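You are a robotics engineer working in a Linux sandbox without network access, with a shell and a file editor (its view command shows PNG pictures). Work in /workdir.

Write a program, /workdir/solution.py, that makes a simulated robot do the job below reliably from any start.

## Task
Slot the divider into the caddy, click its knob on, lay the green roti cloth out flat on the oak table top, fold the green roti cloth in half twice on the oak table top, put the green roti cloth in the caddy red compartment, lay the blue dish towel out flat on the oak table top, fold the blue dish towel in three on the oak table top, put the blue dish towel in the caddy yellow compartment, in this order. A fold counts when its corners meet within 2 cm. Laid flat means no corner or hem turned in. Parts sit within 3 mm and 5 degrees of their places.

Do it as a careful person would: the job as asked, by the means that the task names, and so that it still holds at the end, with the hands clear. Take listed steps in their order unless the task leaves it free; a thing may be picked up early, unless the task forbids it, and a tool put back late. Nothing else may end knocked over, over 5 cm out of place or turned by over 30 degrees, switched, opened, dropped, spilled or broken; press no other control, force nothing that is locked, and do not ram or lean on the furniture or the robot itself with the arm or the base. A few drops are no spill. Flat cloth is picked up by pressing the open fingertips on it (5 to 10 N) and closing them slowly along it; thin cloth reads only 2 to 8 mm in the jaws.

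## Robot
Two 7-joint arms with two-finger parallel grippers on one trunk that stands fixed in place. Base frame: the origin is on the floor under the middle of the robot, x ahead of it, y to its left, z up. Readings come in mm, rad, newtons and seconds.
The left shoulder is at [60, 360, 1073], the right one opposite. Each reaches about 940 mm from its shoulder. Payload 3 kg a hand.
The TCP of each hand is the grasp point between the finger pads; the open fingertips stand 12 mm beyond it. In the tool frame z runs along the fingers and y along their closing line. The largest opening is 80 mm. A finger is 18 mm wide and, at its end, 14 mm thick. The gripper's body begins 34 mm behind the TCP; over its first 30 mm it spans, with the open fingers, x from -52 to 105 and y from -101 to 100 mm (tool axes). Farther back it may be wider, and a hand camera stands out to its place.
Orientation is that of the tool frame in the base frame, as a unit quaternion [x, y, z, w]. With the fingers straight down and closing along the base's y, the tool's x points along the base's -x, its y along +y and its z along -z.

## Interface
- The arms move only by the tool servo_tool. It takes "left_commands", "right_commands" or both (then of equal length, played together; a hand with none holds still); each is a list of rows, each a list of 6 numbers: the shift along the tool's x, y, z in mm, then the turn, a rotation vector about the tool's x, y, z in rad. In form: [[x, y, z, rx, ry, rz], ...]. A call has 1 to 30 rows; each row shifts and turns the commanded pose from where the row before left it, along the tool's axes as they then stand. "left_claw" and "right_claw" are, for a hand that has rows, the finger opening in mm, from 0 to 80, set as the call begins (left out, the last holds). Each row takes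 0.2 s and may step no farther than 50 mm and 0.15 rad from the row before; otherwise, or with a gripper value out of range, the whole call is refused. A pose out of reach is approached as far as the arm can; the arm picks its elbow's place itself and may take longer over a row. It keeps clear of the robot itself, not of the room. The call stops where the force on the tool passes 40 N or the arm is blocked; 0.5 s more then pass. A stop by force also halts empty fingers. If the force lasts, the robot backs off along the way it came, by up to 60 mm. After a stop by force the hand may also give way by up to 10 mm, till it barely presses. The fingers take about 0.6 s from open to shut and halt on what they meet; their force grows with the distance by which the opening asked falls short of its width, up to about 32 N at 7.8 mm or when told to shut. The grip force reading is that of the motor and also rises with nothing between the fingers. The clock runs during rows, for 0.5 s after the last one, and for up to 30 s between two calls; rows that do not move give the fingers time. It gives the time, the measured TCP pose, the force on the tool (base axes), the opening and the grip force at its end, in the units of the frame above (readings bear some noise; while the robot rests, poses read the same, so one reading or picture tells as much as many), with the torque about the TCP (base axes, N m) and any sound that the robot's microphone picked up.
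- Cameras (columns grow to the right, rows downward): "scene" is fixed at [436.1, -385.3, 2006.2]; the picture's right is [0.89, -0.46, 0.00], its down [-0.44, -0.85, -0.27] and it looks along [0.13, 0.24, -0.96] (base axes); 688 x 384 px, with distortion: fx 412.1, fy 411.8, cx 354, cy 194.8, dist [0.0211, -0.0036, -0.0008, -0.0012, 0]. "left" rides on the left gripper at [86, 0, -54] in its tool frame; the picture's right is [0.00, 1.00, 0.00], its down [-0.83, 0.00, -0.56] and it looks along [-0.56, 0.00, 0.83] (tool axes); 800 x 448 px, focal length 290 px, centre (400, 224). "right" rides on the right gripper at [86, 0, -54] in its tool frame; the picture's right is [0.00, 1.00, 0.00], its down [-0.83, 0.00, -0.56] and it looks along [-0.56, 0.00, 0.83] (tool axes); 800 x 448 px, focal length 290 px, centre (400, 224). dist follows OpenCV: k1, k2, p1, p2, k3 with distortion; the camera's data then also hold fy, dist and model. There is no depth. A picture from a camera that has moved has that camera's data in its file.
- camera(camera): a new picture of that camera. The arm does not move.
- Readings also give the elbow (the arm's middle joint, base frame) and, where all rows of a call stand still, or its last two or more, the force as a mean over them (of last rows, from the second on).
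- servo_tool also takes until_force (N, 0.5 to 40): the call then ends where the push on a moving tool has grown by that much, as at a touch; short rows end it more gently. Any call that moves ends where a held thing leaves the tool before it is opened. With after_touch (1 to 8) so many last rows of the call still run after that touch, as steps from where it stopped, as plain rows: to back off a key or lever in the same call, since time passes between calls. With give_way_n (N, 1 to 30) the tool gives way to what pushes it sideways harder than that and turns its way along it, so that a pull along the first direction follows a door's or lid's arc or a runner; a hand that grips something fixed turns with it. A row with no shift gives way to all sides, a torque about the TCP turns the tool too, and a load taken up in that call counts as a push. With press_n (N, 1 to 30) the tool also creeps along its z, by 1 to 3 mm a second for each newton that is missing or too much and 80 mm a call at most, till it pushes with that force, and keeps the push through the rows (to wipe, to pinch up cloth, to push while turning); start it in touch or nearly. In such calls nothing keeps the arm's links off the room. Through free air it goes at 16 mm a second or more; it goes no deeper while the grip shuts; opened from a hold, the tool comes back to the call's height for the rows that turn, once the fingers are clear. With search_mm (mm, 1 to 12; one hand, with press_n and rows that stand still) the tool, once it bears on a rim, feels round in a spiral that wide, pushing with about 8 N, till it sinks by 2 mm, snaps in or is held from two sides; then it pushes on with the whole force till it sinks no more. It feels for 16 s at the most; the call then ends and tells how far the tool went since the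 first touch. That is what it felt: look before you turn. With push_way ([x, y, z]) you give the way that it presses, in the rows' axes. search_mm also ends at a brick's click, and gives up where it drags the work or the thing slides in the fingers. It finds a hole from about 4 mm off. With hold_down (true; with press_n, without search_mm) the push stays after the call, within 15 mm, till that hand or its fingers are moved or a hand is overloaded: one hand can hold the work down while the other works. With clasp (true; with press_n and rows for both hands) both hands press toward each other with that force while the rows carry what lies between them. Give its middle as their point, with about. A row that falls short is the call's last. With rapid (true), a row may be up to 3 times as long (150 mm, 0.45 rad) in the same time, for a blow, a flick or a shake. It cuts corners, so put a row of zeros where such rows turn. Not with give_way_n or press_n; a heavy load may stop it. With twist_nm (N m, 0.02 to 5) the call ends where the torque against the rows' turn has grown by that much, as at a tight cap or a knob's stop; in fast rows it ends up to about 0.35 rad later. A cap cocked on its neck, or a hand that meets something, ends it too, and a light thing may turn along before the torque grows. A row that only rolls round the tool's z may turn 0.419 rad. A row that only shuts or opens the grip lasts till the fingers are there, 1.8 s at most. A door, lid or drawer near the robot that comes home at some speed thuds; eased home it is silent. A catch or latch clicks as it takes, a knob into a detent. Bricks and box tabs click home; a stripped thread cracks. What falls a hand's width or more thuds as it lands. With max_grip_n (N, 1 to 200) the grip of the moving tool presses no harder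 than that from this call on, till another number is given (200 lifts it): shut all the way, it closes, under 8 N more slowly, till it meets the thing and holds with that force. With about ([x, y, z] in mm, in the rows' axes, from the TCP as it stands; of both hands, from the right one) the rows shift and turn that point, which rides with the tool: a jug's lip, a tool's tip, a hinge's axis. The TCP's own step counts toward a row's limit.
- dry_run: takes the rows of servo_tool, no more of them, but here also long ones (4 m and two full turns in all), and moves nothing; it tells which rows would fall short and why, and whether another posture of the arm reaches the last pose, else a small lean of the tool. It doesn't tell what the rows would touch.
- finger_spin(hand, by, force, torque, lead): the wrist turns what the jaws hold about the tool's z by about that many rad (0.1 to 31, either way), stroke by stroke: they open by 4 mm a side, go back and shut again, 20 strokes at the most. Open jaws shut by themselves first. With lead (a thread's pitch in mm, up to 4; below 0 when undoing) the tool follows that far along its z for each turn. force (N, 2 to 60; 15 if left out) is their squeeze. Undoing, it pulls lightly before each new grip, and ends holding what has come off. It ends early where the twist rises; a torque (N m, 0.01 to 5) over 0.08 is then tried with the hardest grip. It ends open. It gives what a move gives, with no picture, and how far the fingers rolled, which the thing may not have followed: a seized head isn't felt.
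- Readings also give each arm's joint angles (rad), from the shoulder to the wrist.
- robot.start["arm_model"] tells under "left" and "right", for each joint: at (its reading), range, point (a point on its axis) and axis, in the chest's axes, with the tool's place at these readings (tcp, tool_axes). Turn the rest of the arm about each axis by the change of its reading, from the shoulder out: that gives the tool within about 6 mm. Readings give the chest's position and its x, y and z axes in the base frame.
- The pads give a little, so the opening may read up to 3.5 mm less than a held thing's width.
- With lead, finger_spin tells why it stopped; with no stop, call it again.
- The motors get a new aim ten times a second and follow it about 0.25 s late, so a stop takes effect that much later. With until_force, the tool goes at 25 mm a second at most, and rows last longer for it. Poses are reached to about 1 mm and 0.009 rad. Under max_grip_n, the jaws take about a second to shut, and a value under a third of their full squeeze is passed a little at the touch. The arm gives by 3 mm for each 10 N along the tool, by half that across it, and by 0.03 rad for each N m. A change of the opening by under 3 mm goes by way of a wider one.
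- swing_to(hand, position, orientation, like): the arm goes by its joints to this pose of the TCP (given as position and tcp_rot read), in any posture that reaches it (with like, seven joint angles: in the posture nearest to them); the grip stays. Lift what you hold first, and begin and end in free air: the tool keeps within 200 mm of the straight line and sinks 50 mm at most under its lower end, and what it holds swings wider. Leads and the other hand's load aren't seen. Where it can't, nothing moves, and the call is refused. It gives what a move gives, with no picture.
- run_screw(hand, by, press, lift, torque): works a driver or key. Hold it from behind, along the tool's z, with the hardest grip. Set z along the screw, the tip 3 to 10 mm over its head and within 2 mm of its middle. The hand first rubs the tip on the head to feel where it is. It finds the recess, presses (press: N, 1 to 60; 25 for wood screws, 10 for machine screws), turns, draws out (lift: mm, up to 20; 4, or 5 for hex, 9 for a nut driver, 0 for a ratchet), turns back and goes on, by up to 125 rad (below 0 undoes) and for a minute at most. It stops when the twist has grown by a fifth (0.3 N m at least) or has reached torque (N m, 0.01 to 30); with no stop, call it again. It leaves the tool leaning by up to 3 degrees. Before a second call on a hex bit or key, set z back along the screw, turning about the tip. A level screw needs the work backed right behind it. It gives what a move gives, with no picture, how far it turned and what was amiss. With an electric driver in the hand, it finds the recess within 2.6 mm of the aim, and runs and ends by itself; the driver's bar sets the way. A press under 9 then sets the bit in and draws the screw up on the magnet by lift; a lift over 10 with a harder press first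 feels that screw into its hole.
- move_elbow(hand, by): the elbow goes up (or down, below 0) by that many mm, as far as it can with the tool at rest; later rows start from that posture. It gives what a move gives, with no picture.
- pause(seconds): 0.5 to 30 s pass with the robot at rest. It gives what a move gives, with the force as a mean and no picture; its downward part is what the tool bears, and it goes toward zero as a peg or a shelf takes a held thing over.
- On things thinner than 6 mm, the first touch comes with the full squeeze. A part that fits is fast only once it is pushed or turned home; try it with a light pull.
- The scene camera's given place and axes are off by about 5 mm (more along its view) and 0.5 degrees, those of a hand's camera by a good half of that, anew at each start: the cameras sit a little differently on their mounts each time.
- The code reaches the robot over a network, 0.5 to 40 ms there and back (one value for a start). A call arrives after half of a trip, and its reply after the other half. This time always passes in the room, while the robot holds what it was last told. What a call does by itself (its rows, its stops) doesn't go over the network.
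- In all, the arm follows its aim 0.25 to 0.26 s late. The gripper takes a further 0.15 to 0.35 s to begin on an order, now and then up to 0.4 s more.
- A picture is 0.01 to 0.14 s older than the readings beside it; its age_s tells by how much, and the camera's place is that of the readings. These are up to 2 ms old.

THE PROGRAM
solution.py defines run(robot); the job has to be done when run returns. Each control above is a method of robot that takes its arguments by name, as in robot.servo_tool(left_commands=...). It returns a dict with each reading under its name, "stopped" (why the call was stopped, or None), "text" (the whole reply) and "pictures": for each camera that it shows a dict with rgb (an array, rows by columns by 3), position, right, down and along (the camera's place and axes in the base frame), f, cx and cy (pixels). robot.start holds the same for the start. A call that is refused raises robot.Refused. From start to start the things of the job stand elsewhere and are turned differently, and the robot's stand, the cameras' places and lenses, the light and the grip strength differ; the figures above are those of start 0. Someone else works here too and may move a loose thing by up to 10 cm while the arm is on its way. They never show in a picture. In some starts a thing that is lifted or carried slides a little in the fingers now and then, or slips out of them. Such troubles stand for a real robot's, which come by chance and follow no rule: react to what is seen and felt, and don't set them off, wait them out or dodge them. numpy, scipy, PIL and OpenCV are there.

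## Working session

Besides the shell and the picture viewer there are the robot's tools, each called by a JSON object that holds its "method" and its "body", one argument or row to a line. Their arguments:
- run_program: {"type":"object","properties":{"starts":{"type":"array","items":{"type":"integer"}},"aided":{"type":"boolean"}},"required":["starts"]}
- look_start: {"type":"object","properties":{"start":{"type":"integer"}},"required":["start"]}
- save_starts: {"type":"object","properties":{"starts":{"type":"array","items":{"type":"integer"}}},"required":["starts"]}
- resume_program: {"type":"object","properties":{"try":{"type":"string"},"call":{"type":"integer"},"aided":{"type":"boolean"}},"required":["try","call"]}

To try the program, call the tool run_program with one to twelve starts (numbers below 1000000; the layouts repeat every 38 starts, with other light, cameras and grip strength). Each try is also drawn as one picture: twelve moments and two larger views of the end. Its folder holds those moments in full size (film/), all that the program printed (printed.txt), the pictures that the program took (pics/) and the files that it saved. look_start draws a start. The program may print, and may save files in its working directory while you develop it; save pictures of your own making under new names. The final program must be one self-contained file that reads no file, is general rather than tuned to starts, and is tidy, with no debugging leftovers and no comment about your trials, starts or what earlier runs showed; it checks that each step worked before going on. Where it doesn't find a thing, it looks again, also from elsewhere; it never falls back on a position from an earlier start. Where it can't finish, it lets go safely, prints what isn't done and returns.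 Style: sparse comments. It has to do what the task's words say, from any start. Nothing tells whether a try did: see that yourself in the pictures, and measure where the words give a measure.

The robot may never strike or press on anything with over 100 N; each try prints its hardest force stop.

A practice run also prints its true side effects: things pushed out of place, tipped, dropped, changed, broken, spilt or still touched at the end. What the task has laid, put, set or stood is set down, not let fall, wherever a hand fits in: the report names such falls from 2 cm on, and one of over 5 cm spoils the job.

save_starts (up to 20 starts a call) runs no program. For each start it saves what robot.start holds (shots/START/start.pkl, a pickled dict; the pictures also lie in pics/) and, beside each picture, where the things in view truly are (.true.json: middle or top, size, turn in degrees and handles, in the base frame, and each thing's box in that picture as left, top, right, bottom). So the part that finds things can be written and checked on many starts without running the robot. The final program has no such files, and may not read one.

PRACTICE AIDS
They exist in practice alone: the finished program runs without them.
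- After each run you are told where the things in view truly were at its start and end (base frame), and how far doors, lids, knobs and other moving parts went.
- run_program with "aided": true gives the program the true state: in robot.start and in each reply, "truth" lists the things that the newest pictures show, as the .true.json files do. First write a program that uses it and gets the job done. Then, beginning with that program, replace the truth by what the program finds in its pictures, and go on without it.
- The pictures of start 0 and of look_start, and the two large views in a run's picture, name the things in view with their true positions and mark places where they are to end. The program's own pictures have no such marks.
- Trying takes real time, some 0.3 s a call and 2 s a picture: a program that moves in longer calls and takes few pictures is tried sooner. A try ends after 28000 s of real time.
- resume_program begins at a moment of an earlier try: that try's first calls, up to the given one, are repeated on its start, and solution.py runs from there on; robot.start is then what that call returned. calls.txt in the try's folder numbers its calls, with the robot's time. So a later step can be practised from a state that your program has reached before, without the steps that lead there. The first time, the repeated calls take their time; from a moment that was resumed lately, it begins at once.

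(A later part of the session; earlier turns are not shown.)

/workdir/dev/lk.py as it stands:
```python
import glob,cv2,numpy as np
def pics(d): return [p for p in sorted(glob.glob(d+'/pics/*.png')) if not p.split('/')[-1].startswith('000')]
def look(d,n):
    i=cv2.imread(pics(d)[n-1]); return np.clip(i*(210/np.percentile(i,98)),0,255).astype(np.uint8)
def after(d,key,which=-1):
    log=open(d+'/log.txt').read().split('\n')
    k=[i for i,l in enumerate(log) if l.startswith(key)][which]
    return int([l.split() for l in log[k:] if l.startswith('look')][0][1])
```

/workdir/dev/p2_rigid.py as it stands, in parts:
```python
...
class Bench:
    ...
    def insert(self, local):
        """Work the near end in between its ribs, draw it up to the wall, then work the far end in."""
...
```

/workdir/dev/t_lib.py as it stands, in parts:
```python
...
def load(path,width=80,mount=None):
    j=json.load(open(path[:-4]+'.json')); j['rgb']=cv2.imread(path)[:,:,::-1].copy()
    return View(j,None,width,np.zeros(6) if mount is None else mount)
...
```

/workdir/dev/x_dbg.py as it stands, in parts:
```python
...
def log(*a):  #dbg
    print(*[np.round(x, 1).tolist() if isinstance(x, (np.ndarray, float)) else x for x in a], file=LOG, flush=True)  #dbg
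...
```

View /workdir/view/a.png

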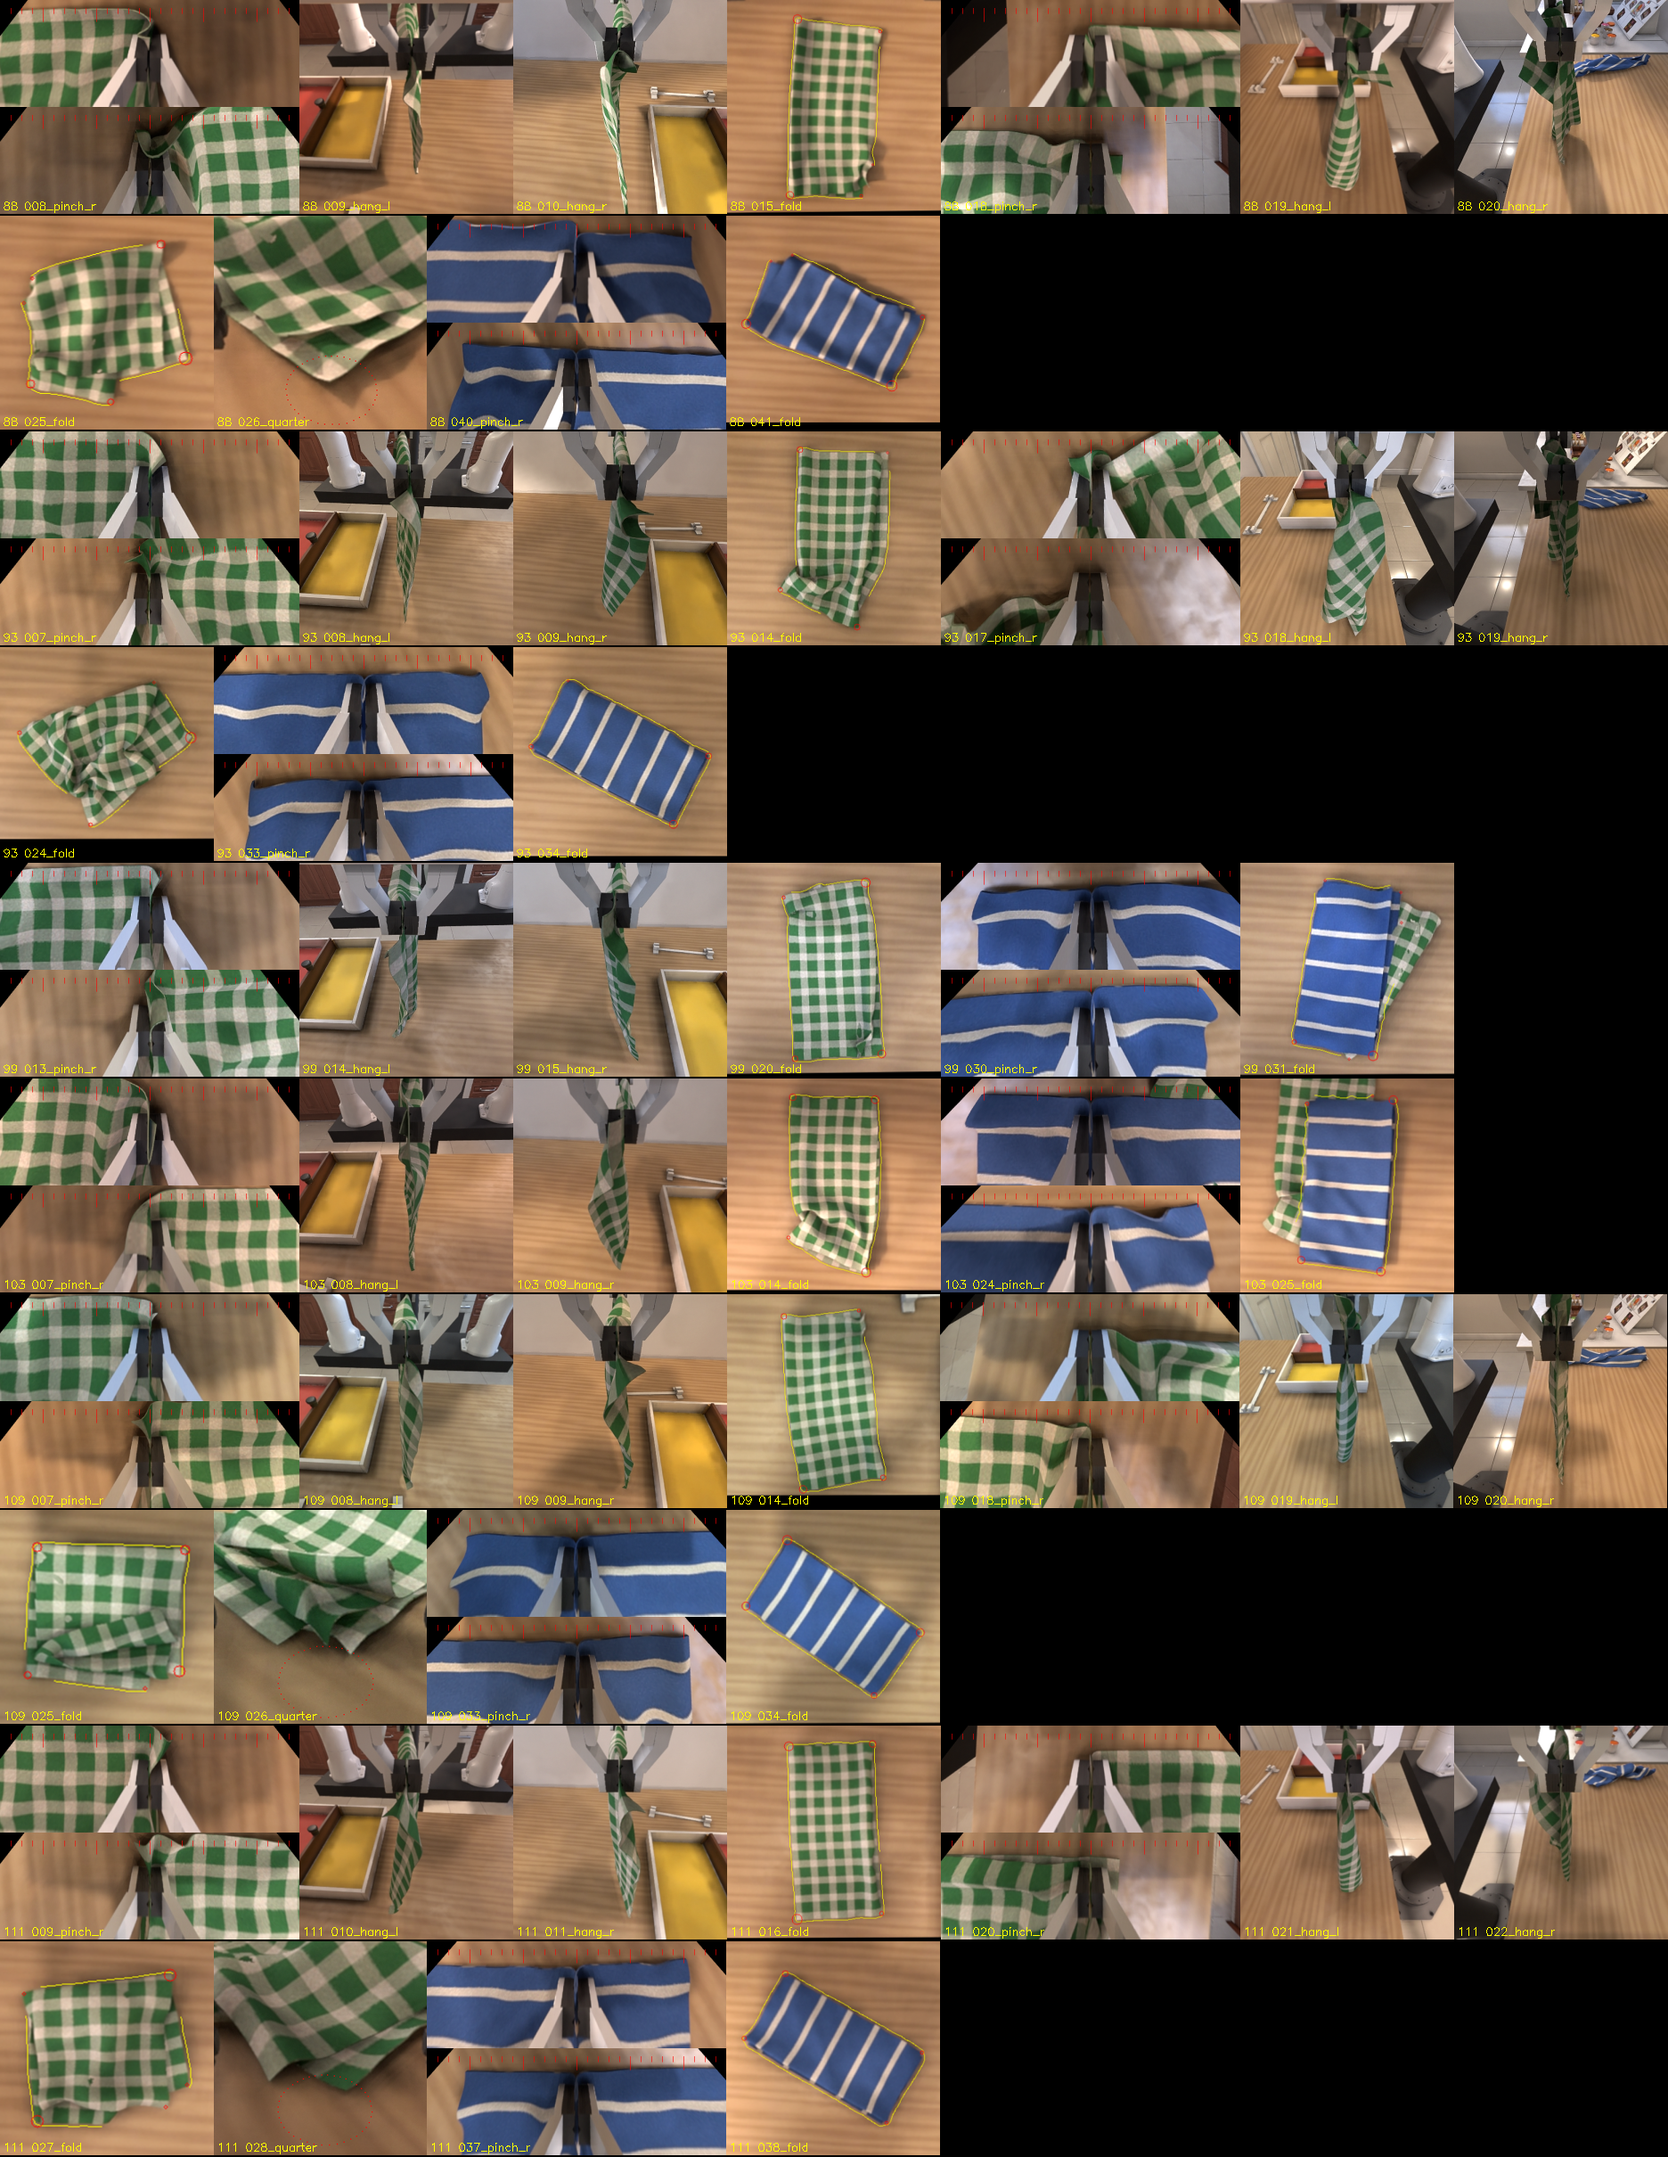

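```bash
cd /workdir; cat > /tmp/v.py <<'E'
import glob,cv2,numpy as np,sys
rows=[]
for s in sys.argv[2:]:
    d='/workdir/runs/'+s; ims=[]
    for f in sorted(glob.glob(d+'/s*.png')):
        n=f.split('/')[-1]
        if not any(k in n for k in ('one','skew','hem','flat')): continue
        im=cv2.imread(f)
        m=((im[...,0]==0)&(im[...,1]==255)&(im[...,2]==255))|((im[...,0]==0)&(im[...,1]==0)&(im[...,2]==255))
        ys,xs=np.nonzero(m)
        if not len(xs): continue
        c=((xs.min()+xs.max())/2,(ys.min()+ys.max())/2)
        im=cv2.getRectSubPix(cv2.copyMakeBorder(im,300,300,300,300,0),(470,470),(c[0]+300,c[1]+300))
        b=((im[...,0].astype(int)-im[...,2])>40)[150:320,150:320].mean()>0.1
        if b!=(sys.argv[1]=='b'): continue
        im=cv2.resize(im,(180,180),interpolation=cv2.INTER_AREA); cv2.putText(im,s[-3:]+' '+n[1:-4],(3,175),0,0.42,(0,255,255),1); ims.append(im)
    for k in range(0,len(ims),11):
        r=ims[k:k+11]; rows.append(np.hstack(r+[r[0]*0]*(11-len(r))))
cv2.imwrite('/workdir/view/a.png',np.vstack(rows))
E
cp /tmp/v.py dev/fl.py; python dev/fl.py b 039_start{114,117,121,128,130,135,140,143}
```

```text
(no output)
```

View /workdir/view/a.png

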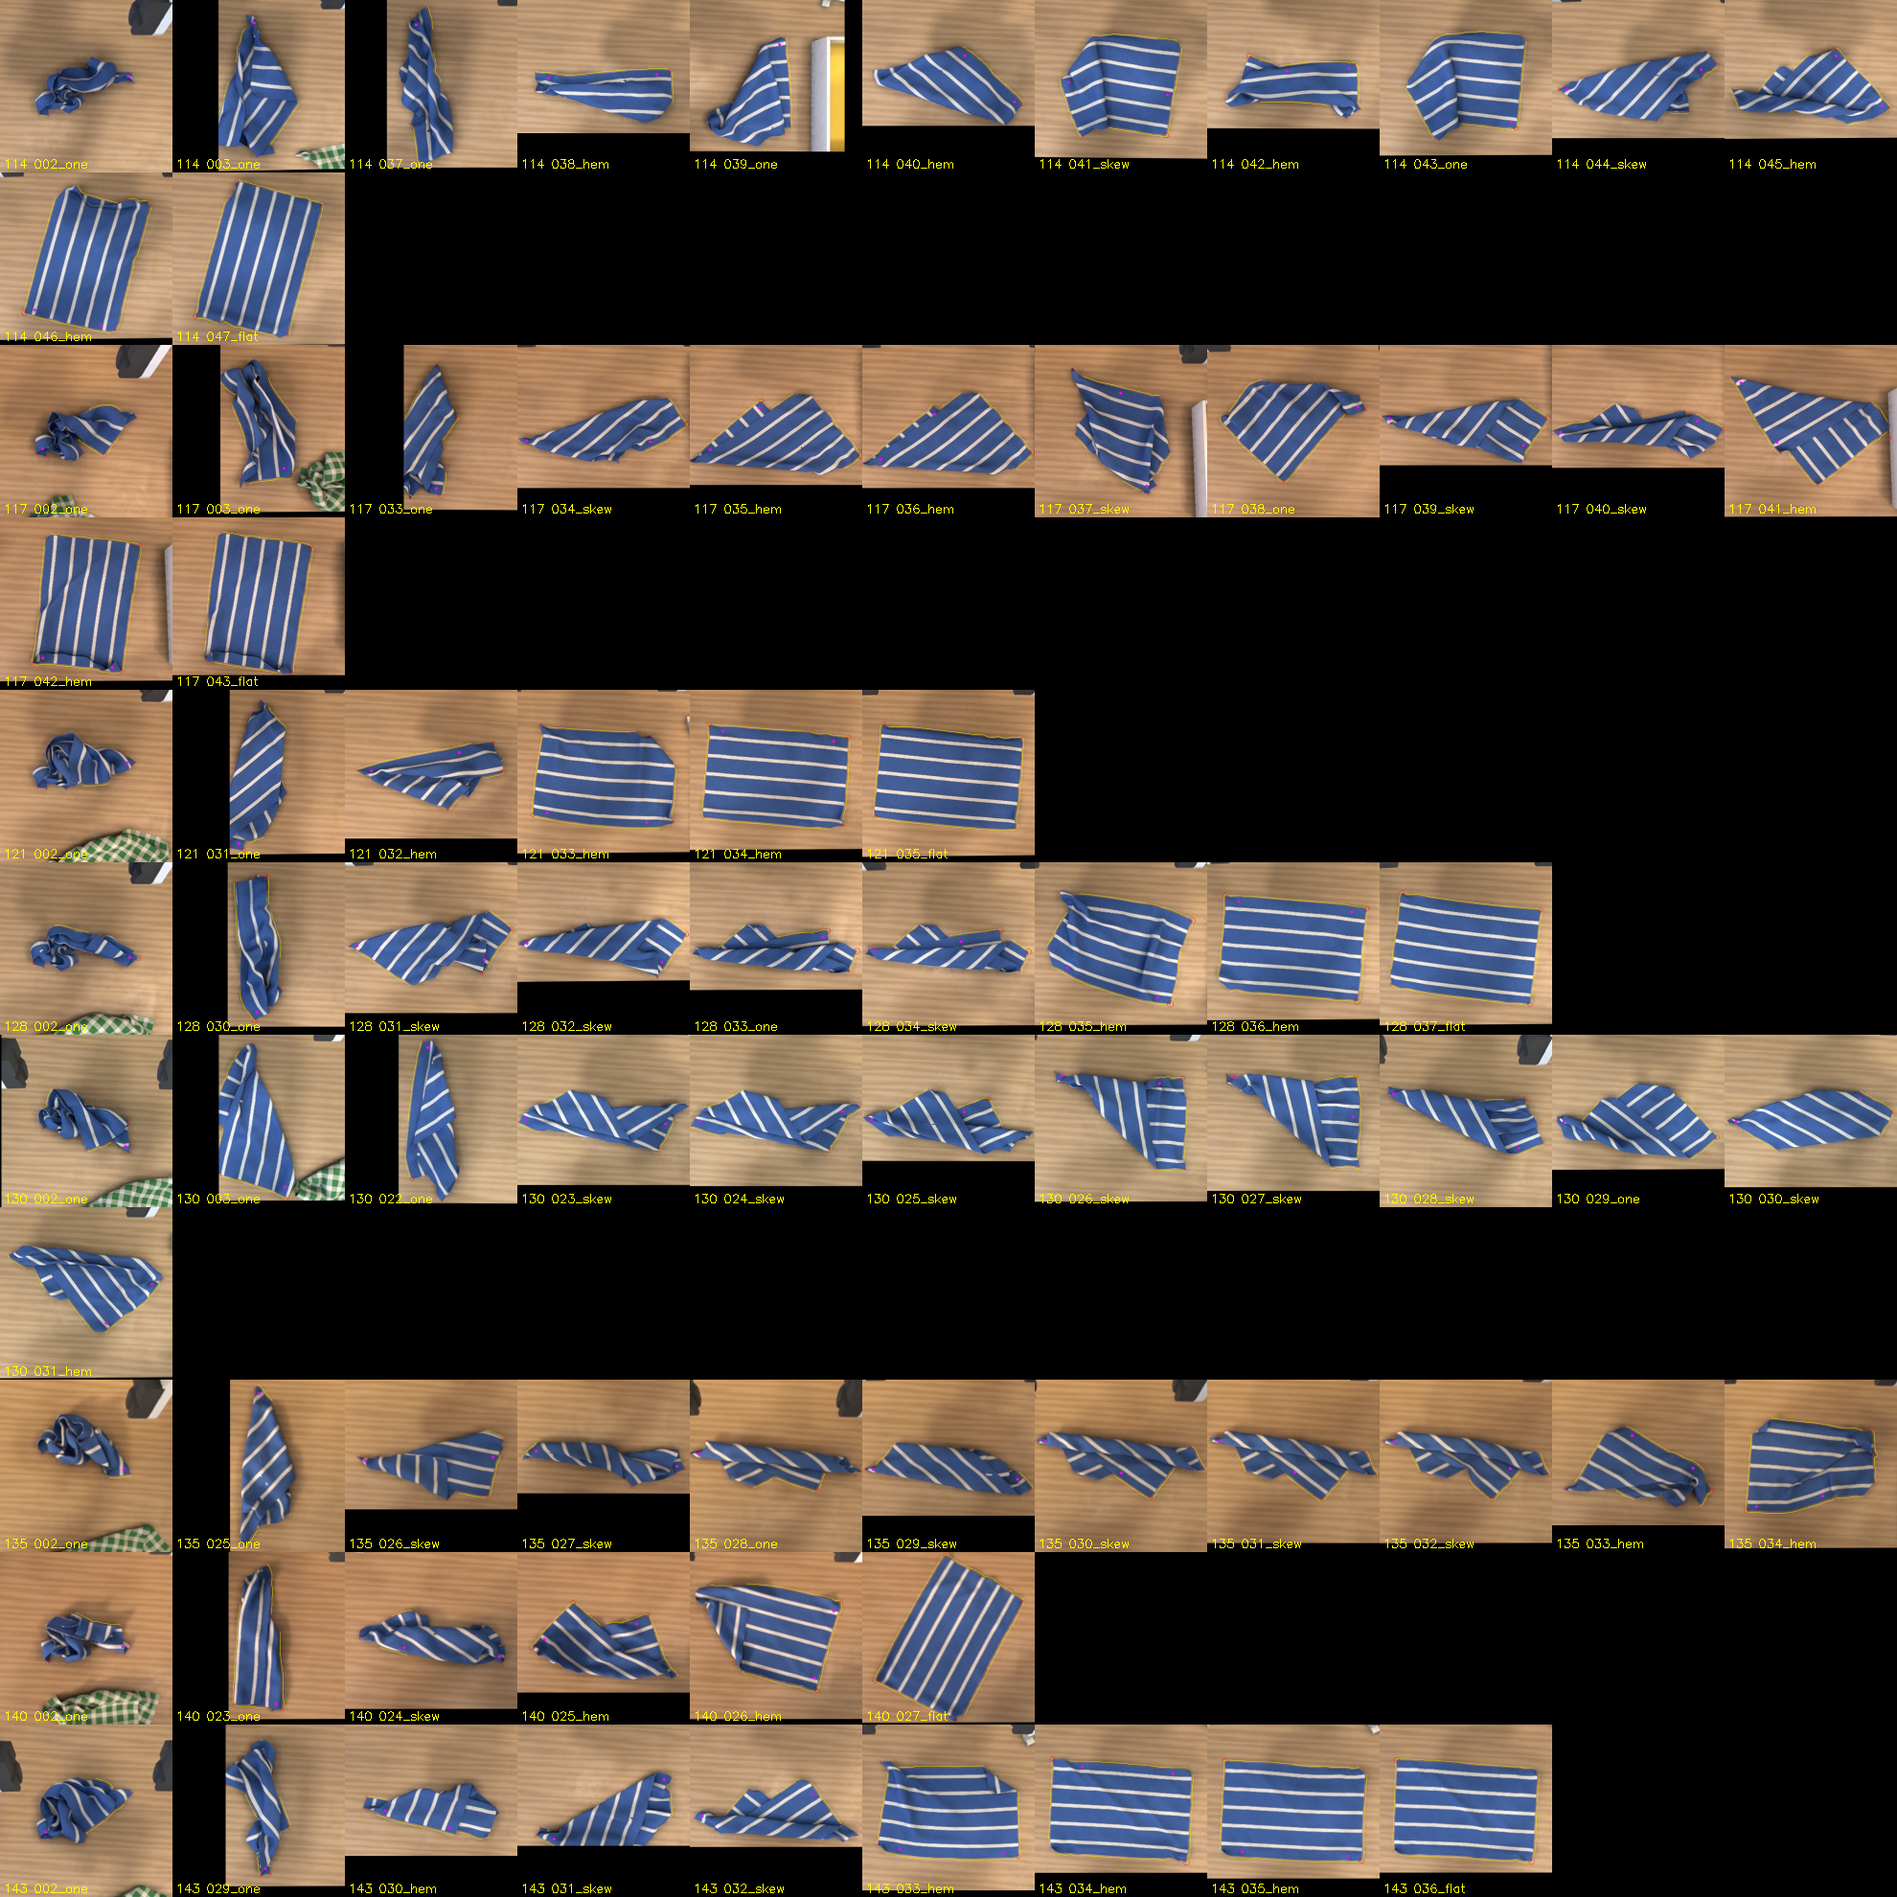

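```bash
cd /workdir; grep -n -E "^(survey blue|dry|spread )" runs/039_start114/log.txt | tail -32 | cut -c1-330; echo; grep -n -E "^(survey blue|dry)" runs/039_start130/log.txt | cut -c1-300 | tail -14; cat dev/t_mock2.py
```

```text
95:spread 1 170.2 181.3
104:spread 1 156.8 180.2
120:spread 1 232.6 259.8
129:spread -1 201.5 210.3
138:spread -1 198.5 202.5
147:spread -1 210.6 212.0
156:spread -1 208.7 209.1
204:survey blue 36909 [399.8, 93.8, 371.7, 111.8] [13.1, 7.6, 23.2, 6.2] [(181, 87), (333, 60), (785, 101)] [(393, 0.02), (455, 0.0), (768, 0.0), (886, 0.06), (981, 0.04)]
210:survey blue 36955 [169.8, 377.0, 35.9, 373.6] [20.5, 5.3, 17.1, 32.4] [(78, 372), (910, 90)] [(78, 0.48), (450, 0.1), (500, 0.28)]
215:spread 1 285.0 431.5
219:survey blue 39717 [197.2, 322.6, 197.2, 322.6] [99.0, 99.0, 99.0, 99.0] [(860, 244)] [(242, 0.01), (314, 0.01), (828, 0.0), (860, 0.01)]
225:survey blue 46229 [170.1, 415.2, 170.1, 415.2] [99.0, 99.0, 99.0, 99.0] [(0, 228)] [(0, 0.43), (484, 0.03), (893, 0.06)]
231:spread 1 175.6 186.5
235:survey blue 71989 [255.2, 286.5, 262.1, 280.5] [8.8, 22.5, 32.4, 11.1] [(26, 233), (404, 169), (655, 158), (813, 244)] [(404, 0.03), (573, 0.21), (813, 0.79)]
241:spread -1 261.6 313.0
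245:survey blue 38672 [116.8, 294.9, 117.4, 358.0] [7.6, 12.3, 12.2, 4.8] [(126, 207), (357, 64), (669, 188), (968, 128)] [(126, 0.15), (421, 0.8), (569, 0.0), (923, 0.04), (968, 0.37)]
250:spread 1 158.5 173.4
254:survey blue 71760 [255.7, 338.6, 264.6, 250.3] [16.0, 47.5, 50.4, 17.2] [(31, 241), (417, 154), (672, 149), (821, 240)] [(588, 0.08), (821, 0.61)]
260:survey blue 47348 [269.8, 504.4, 128.1, 212.2] [32.3, 15.1, 9.1, 23.4] [(809, 52), (981, 57)] [(0, 0.48), (49, 0.1), (469, 0.3), (760, 0.04), (861, 0.55)]
265:spread -1 359.1 419.5
269:survey blue 49181 [277.5, 310.1, 45.2, 445.5] [9.2, 46.2, 21.3, 33.4] [(299, 56), (399, 82), (559, 57), (922, 54), (1048, 221)] [(220, 0.37), (559, 0.03), (1048, 0.2)]
274:spread 1 176.3 183.2
278:survey blue 90779 [368.3, 255.6, 345.0, 253.8] [5.9, 11.9, 17.4, 5.8] [(20, 53), (106, 129), (302, 324), (626, 241), (881, 350)] [(20, 0.26), (235, 0.08), (626, 0.78), (881, 0.21)]
283:spread -1 177.1 189.9
289:survey blue 97656 [377.5, 256.7, 385.1, 257.0] [4.1, 5.8, 14.9, 5.0] [(5, 243), (313, 322), (635, 63), (714, 153), (900, 369)] [(5, 0.64), (248, 0.48), (635, 0.69), (900, 0.13)]
310:spread t 1019.0 ['stops so far: 1, the hardest at 40 N'] ('l', [498.6, 540.5, 976.9], [0.1, 0.7, -0.3], 69.4, array([-0.492, -0.086,  0.101,  2.436,  0.01 ,  0.789, -1.299])) ('r', [627.7, -282.9, 761.1], [-3.1, -0.2, 3.1], 69.0, array([ 0.012,  0.623,  0.112,  2.091, -0.164,  0.436,  1.817]))

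117:dry left hand would fall short: row 24 (row 24: the arm would meet the other arm; short by 11.0 mm and 0.0 rad; another posture of the arm reaches the last pose)
143:survey blue 42877 [504.6, 64.5, 305.6, 263.8] [28.6, 21.5, 26.9, 27.4] [(404, 228), (710, 76)] [(153, 0.0), (404, 0.2), (786, 0.52), (913, 0.06)]
149:survey blue 42841 [136.8, 390.9, 98.1, 390.2] [5.5, 27.8, 13.7, 4.6] [(344, 77), (518, 63), (913, 89)] [(0, 0.0), (518, 0.12), (913, 0.38)]
155:survey blue 43257 [148.0, 396.4, 99.0, 381.5] [4.6, 27.7, 8.2, 4.6] [(341, 119), (521, 83), (909, 155)] [(1, 0.0), (521, 0.15), (909, 0.32)]
164:survey blue 42104 [133.8, 339.0, 223.9, 426.4] [6.1, 69.0, 15.5, 18.7] [(91, 82), (173, 89), (367, 120)] [(173, 0.4), (562, 0.0), (990, 0.02), (1077, 0.01)]
174:survey blue 51311 [251.9, 371.0, 251.9, 371.0] [99.0, 99.0, 99.0, 99.0] [(76, 79), (841, 77), (948, 167)] [(76, 0.64), (436, 0.02), (463, 0.12), (918, 0.05)]
179:survey blue 53004 [246.9, 373.0, 246.9, 373.0] [99.0, 99.0, 99.0, 99.0] [(77, 87), (849, 78), (954, 222)] [(77, 0.48), (449, 0.02), (473, 0.06), (927, 0.09)]
188:survey blue 39470 [155.9, 435.6, 155.9, 435.6] [99.0, 99.0, 99.0, 99.0] [(194, 53), (925, 82)] [(134, 0.59), (514, 0.0), (536, 0.01), (1007, 0.27)]
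197:survey blue 54567 [283.9, 337.4, 61.0, 474.2] [44.7, 99.5, 15.1, 33.3] [(278, 63), (394, 76), (959, 92), (1051, 148)] [(542, 0.0), (1051, 0.68)]
203:survey blue 48666 [144.0, 454.6, 207.4, 323.9] [21.5, 46.0, 11.6, 60.4] [(0, 108), (543, 103), (929, 76)] [(0, 0.44), (486, 0.0)]
212:survey blue 53675 [238.8, 368.4, 238.8, 368.4] [99.0, 99.0, 99.0, 99.0] [(458, 58), (555, 58), (680, 114), (823, 204)] [(1, 0.23), (458, 0.06)]
223:survey blue 82945 [364.0, 207.9, 384.5, 239.0] [25.1, 26.1, 14.8, 3.9] [(58, 134), (236, 357), (625, 238), (904, 121), (1044, 129)] [(236, 0.11), (625, 0.33), (863, 0.08)]
exec(open('/workdir/dev/t_mock.py').read().split('for sid in')[0])
for sid in (0,29,26,3,4):
  for col in ('green','blue'):
    r=M(sid,[]); a=m.Arms(r); b=m.Bench(a)
    T={t['name']:t for t in r.start['truth']}
    c=np.array(T['linen caddy']['centre']); b.caddy=(m.at(c,m.TOP),np.eye(3)); b.table=c[:2]+[150,328]; b.holder=None
    G=m.Folder(b,col)
    G.pinch=lambda grips,o: (a.move(a.rise(),{h:(m.over(p,3),R) for h,(p,R) in grips.items()},claw=1), True)[-1]
    W,L=m.PACKET[col]
    box=lambda c,u,v: np.array([c+[x*u/2,y*v/2] for x,y in((-1,-1),(1,-1),(1,1),(-1,1))])
    q=box(np.array([560,G.border+120]),W,L)
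    try:
        ahead=G.stow(q,[0,2] if col=='blue' else [1]); print(sid,col)
    except m.Trouble as e: print(sid,col,e)
```

```bash
cd /workdir; python dev/fl.py g 039_start{114,117,121,128,130,135,140,143}
```

```text
(no output)
```

View /workdir/view/a.png

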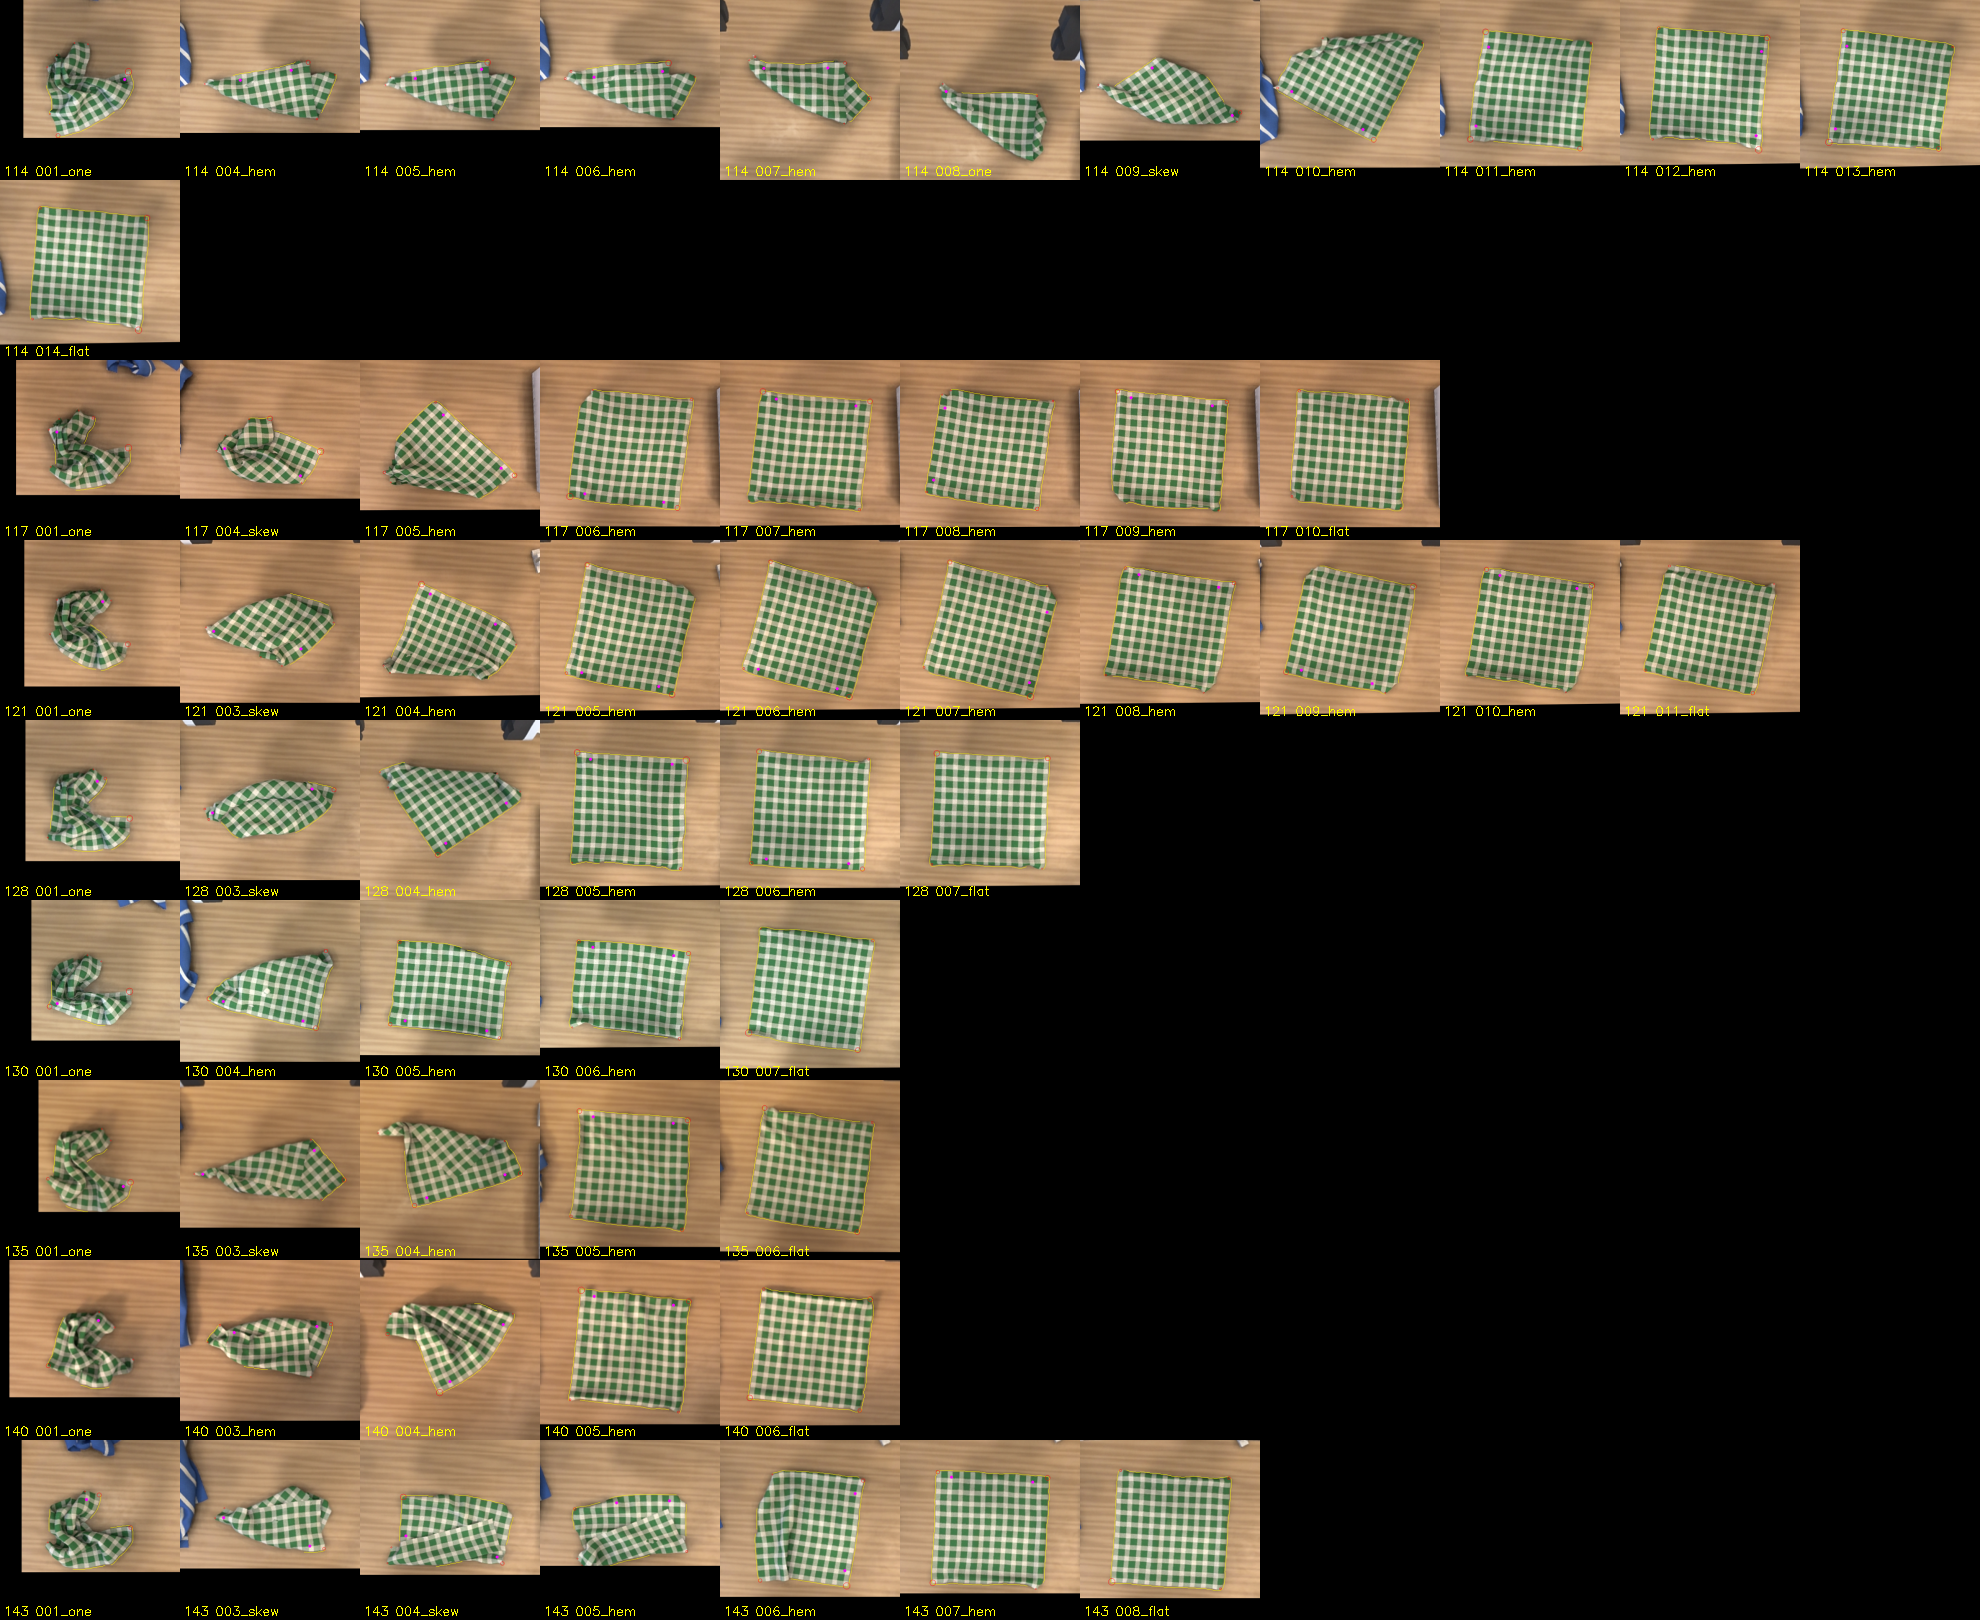

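```bash
cd /workdir; cat > /tmp/v.py <<'E'
import sys,pickle; sys.path.insert(0,'/workdir/dev')
from lk import *
for s in (114,117,121,128,130,135,140,143):
    d='/workdir/runs/039_start%d'%s
    n=after(d,'widths 76'); out=[]
    for k,h in ((n,'left'),(n+1,'right')):
        v=pickle.load(open(d+'/k%03d_%s.pkl'%(k,h),'rb')); p,R=v['tcp']
        out.append('%s w%.1f z%.1f tilt_y %+.4f tilt_x %+.4f'%(h[0],v['width'],p[2],R[2,1],R[2,0]))
    print(s,*out,sep=' | ')
    L=open(d+'/log.txt').read().split('\n'); i=[i for i,l in enumerate(L) if l.startswith('widths 76')][0]
    import re
    for l in L[i-2:i]: print('    ',re.sub(r', array\(\[[^\]]*\]\)','',l)[:250])
E
python /tmp/v.py; python - <<'E'
import pickle
s=pickle.load(open('/workdir/shots/0/start.pkl','rb')); print([k for k in s if k not in('pictures',)])
E
```

```text
114 | l w3.1 z743.8 tilt_y +0.0018 tilt_x +0.0041 | r w3.3 z744.3 tilt_y -0.0067 tilt_x +0.0048
     press t 567.0 ['stops so far: 1, the hardest at 40 N'] ('l', [542.3, 153.3, 743.7], [-1.7, 1.2, 7.5], 75.5) ('r', [561.1, 37.1, 744.2], [-0.2, 0.5, 5.7], 75.9)
     pinch t 573.2 ['stops so far: 1, the hardest at 40 N'] ('l', [541.4, 152.8, 743.8], [-1.9, -1.6, 7.2], 3.1) ('r', [561.0, 37.9, 744.3], [-1.0, 1.4, 7.1], 3.3)
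117 | l w3.2 z743.8 tilt_y +0.0016 tilt_x +0.0012 | r w3.1 z744.5 tilt_y +0.0003 tilt_x +0.0028
     press t 507.5 [] ('l', [545.5, 152.3, 743.9], [-0.4, -0.7, 6.9], 75.6) ('r', [571.6, 39.1, 744.5], [-1.4, -0.9, 7.1], 76.0)
     pinch t 513.7 [] ('l', [546.1, 152.4, 743.8], [-0.4, -1.2, 7.3], 3.2) ('r', [571.8, 39.6, 744.5], [-0.5, 1.0, 8.0], 3.1)
121 | l w7.9 z744.4 tilt_y +0.0055 tilt_x -0.0585 | r w3.3 z744.4 tilt_y +0.0024 tilt_x -0.0484
     press t 510.3 [] ('l', [570.0, 221.9, 744.1], [-1.8, 1.6, 7.5], 75.9) ('r', [583.6, 109.3, 744.3], [-0.8, 0.1, 6.3], 76.0)
     pinch t 513.7 [] ('l', [569.9, 221.4, 744.4], [1.2, -0.9, 7.8], 7.9) ('r', [583.5, 109.7, 744.4], [-0.9, -0.4, 8.2], 3.3)
128 | l w2.9 z744.1 tilt_y +0.0012 tilt_x -0.0568 | r w3.8 z744.5 tilt_y -0.0018 tilt_x -0.0594
     press t 378.9 [] ('l', [544.3, 183.7, 744.0], [-1.1, 0.3, 6.9], 75.4) ('r', [561.3, 71.1, 744.5], [-0.5, -2.7, 7.2], 76.1)
     pinch t 382.7 [] ('l', [544.1, 183.3, 744.1], [-0.3, 0.6, 4.6], 2.9) ('r', [561.7, 71.5, 744.5], [0.4, -0.1, 5.9], 3.8)
130 | l w3.1 z744.2 tilt_y +0.0052 tilt_x -0.0547 | r w10.4 z745.1 tilt_y +0.0003 tilt_x -0.0612
     press t 315.3 ['stops so far: 2, the hardest at 40 N'] ('l', [533.1, 197.1, 744.1], [-0.1, -0.3, 5.7], 75.9) ('r', [559.5, 85.8, 744.8], [-1.0, -1.1, 7.1], 76.0)
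     pinch t 318.6 ['stops so far: 2, the hardest at 40 N'] ('l', [533.5, 196.5, 744.2], [-0.1, -0.1, 7.0], 3.1) ('r', [559.8, 85.8, 745.1], [-0.6, -1.3, 8.1], 10.4)
135 | l w2.1 z743.7 tilt_y +0.0037 tilt_x -0.0047 | r w4.7 z744.1 tilt_y -0.0039 tilt_x -0.0081
     press t 322.6 ['stops so far: 1, the hardest at 40 N'] ('l', [544.2, 166.4, 743.8], [-1.5, 0.6, 7.3], 75.9) ('r', [573.3, 52.0, 744.1], [-1.3, -1.0, 7.4], 75.7)
     pinch t 328.7 ['stops so far: 1, the hardest at 40 N'] ('l', [544.9, 166.2, 743.7], [1.0, -0.4, 6.4], 2.1) ('r', [573.9, 52.5, 744.1], [-0.7, -0.3, 6.3], 4.7)
140 | l w7.8 z744.3 tilt_y +0.0036 tilt_x -0.0615 | r w3.3 z744.9 tilt_y +0.0011 tilt_x -0.0612
     pinch t 309.6 [] ('l', [552.1, 163.0, 744.3], [1.0, -0.3, 5.7], 7.8, array([-2.000e-03,  6.250e-01,  3.070e-01,  2.239e+00, -4.350e-01,
             2.970e-01, -7.030e-01])) ('r', [576.7, 53.1, 744.9], [-0.1, 1.0, 7.3], 3.3)
143 | l w2.8 z743.9 tilt_y +0.0093 tilt_x -0.0586 | r w7.1 z744.7 tilt_y +0.0022 tilt_x -0.0596
     press t 411.9 [] ('l', [581.6, 199.9, 743.9], [0.7, 0.0, 6.1], 76.2) ('r', [593.6, 84.8, 744.6], [0.2, 0.1, 6.9], 75.9)
     pinch t 418.0 [] ('l', [581.7, 199.5, 743.9], [0.1, -0.6, 6.8], 2.8) ('r', [593.5, 85.5, 744.7], [-1.2, 0.3, 6.4], 7.1)
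['stopped', 'text', 'clock', 'left_position', 'left_tcp_rot', 'left_ft_force', 'left_moment', 'left_width', 'left_grip_force', 'left_joint angles', 'left_elbow', 'right_position', 'right_tcp_rot', 'right_ft_force', 'right_moment', 'right_width', 'right_grip_force', 'right_joint angles', 'right_elbow', 'chest position', 'chest axes', 'arm_model']
```

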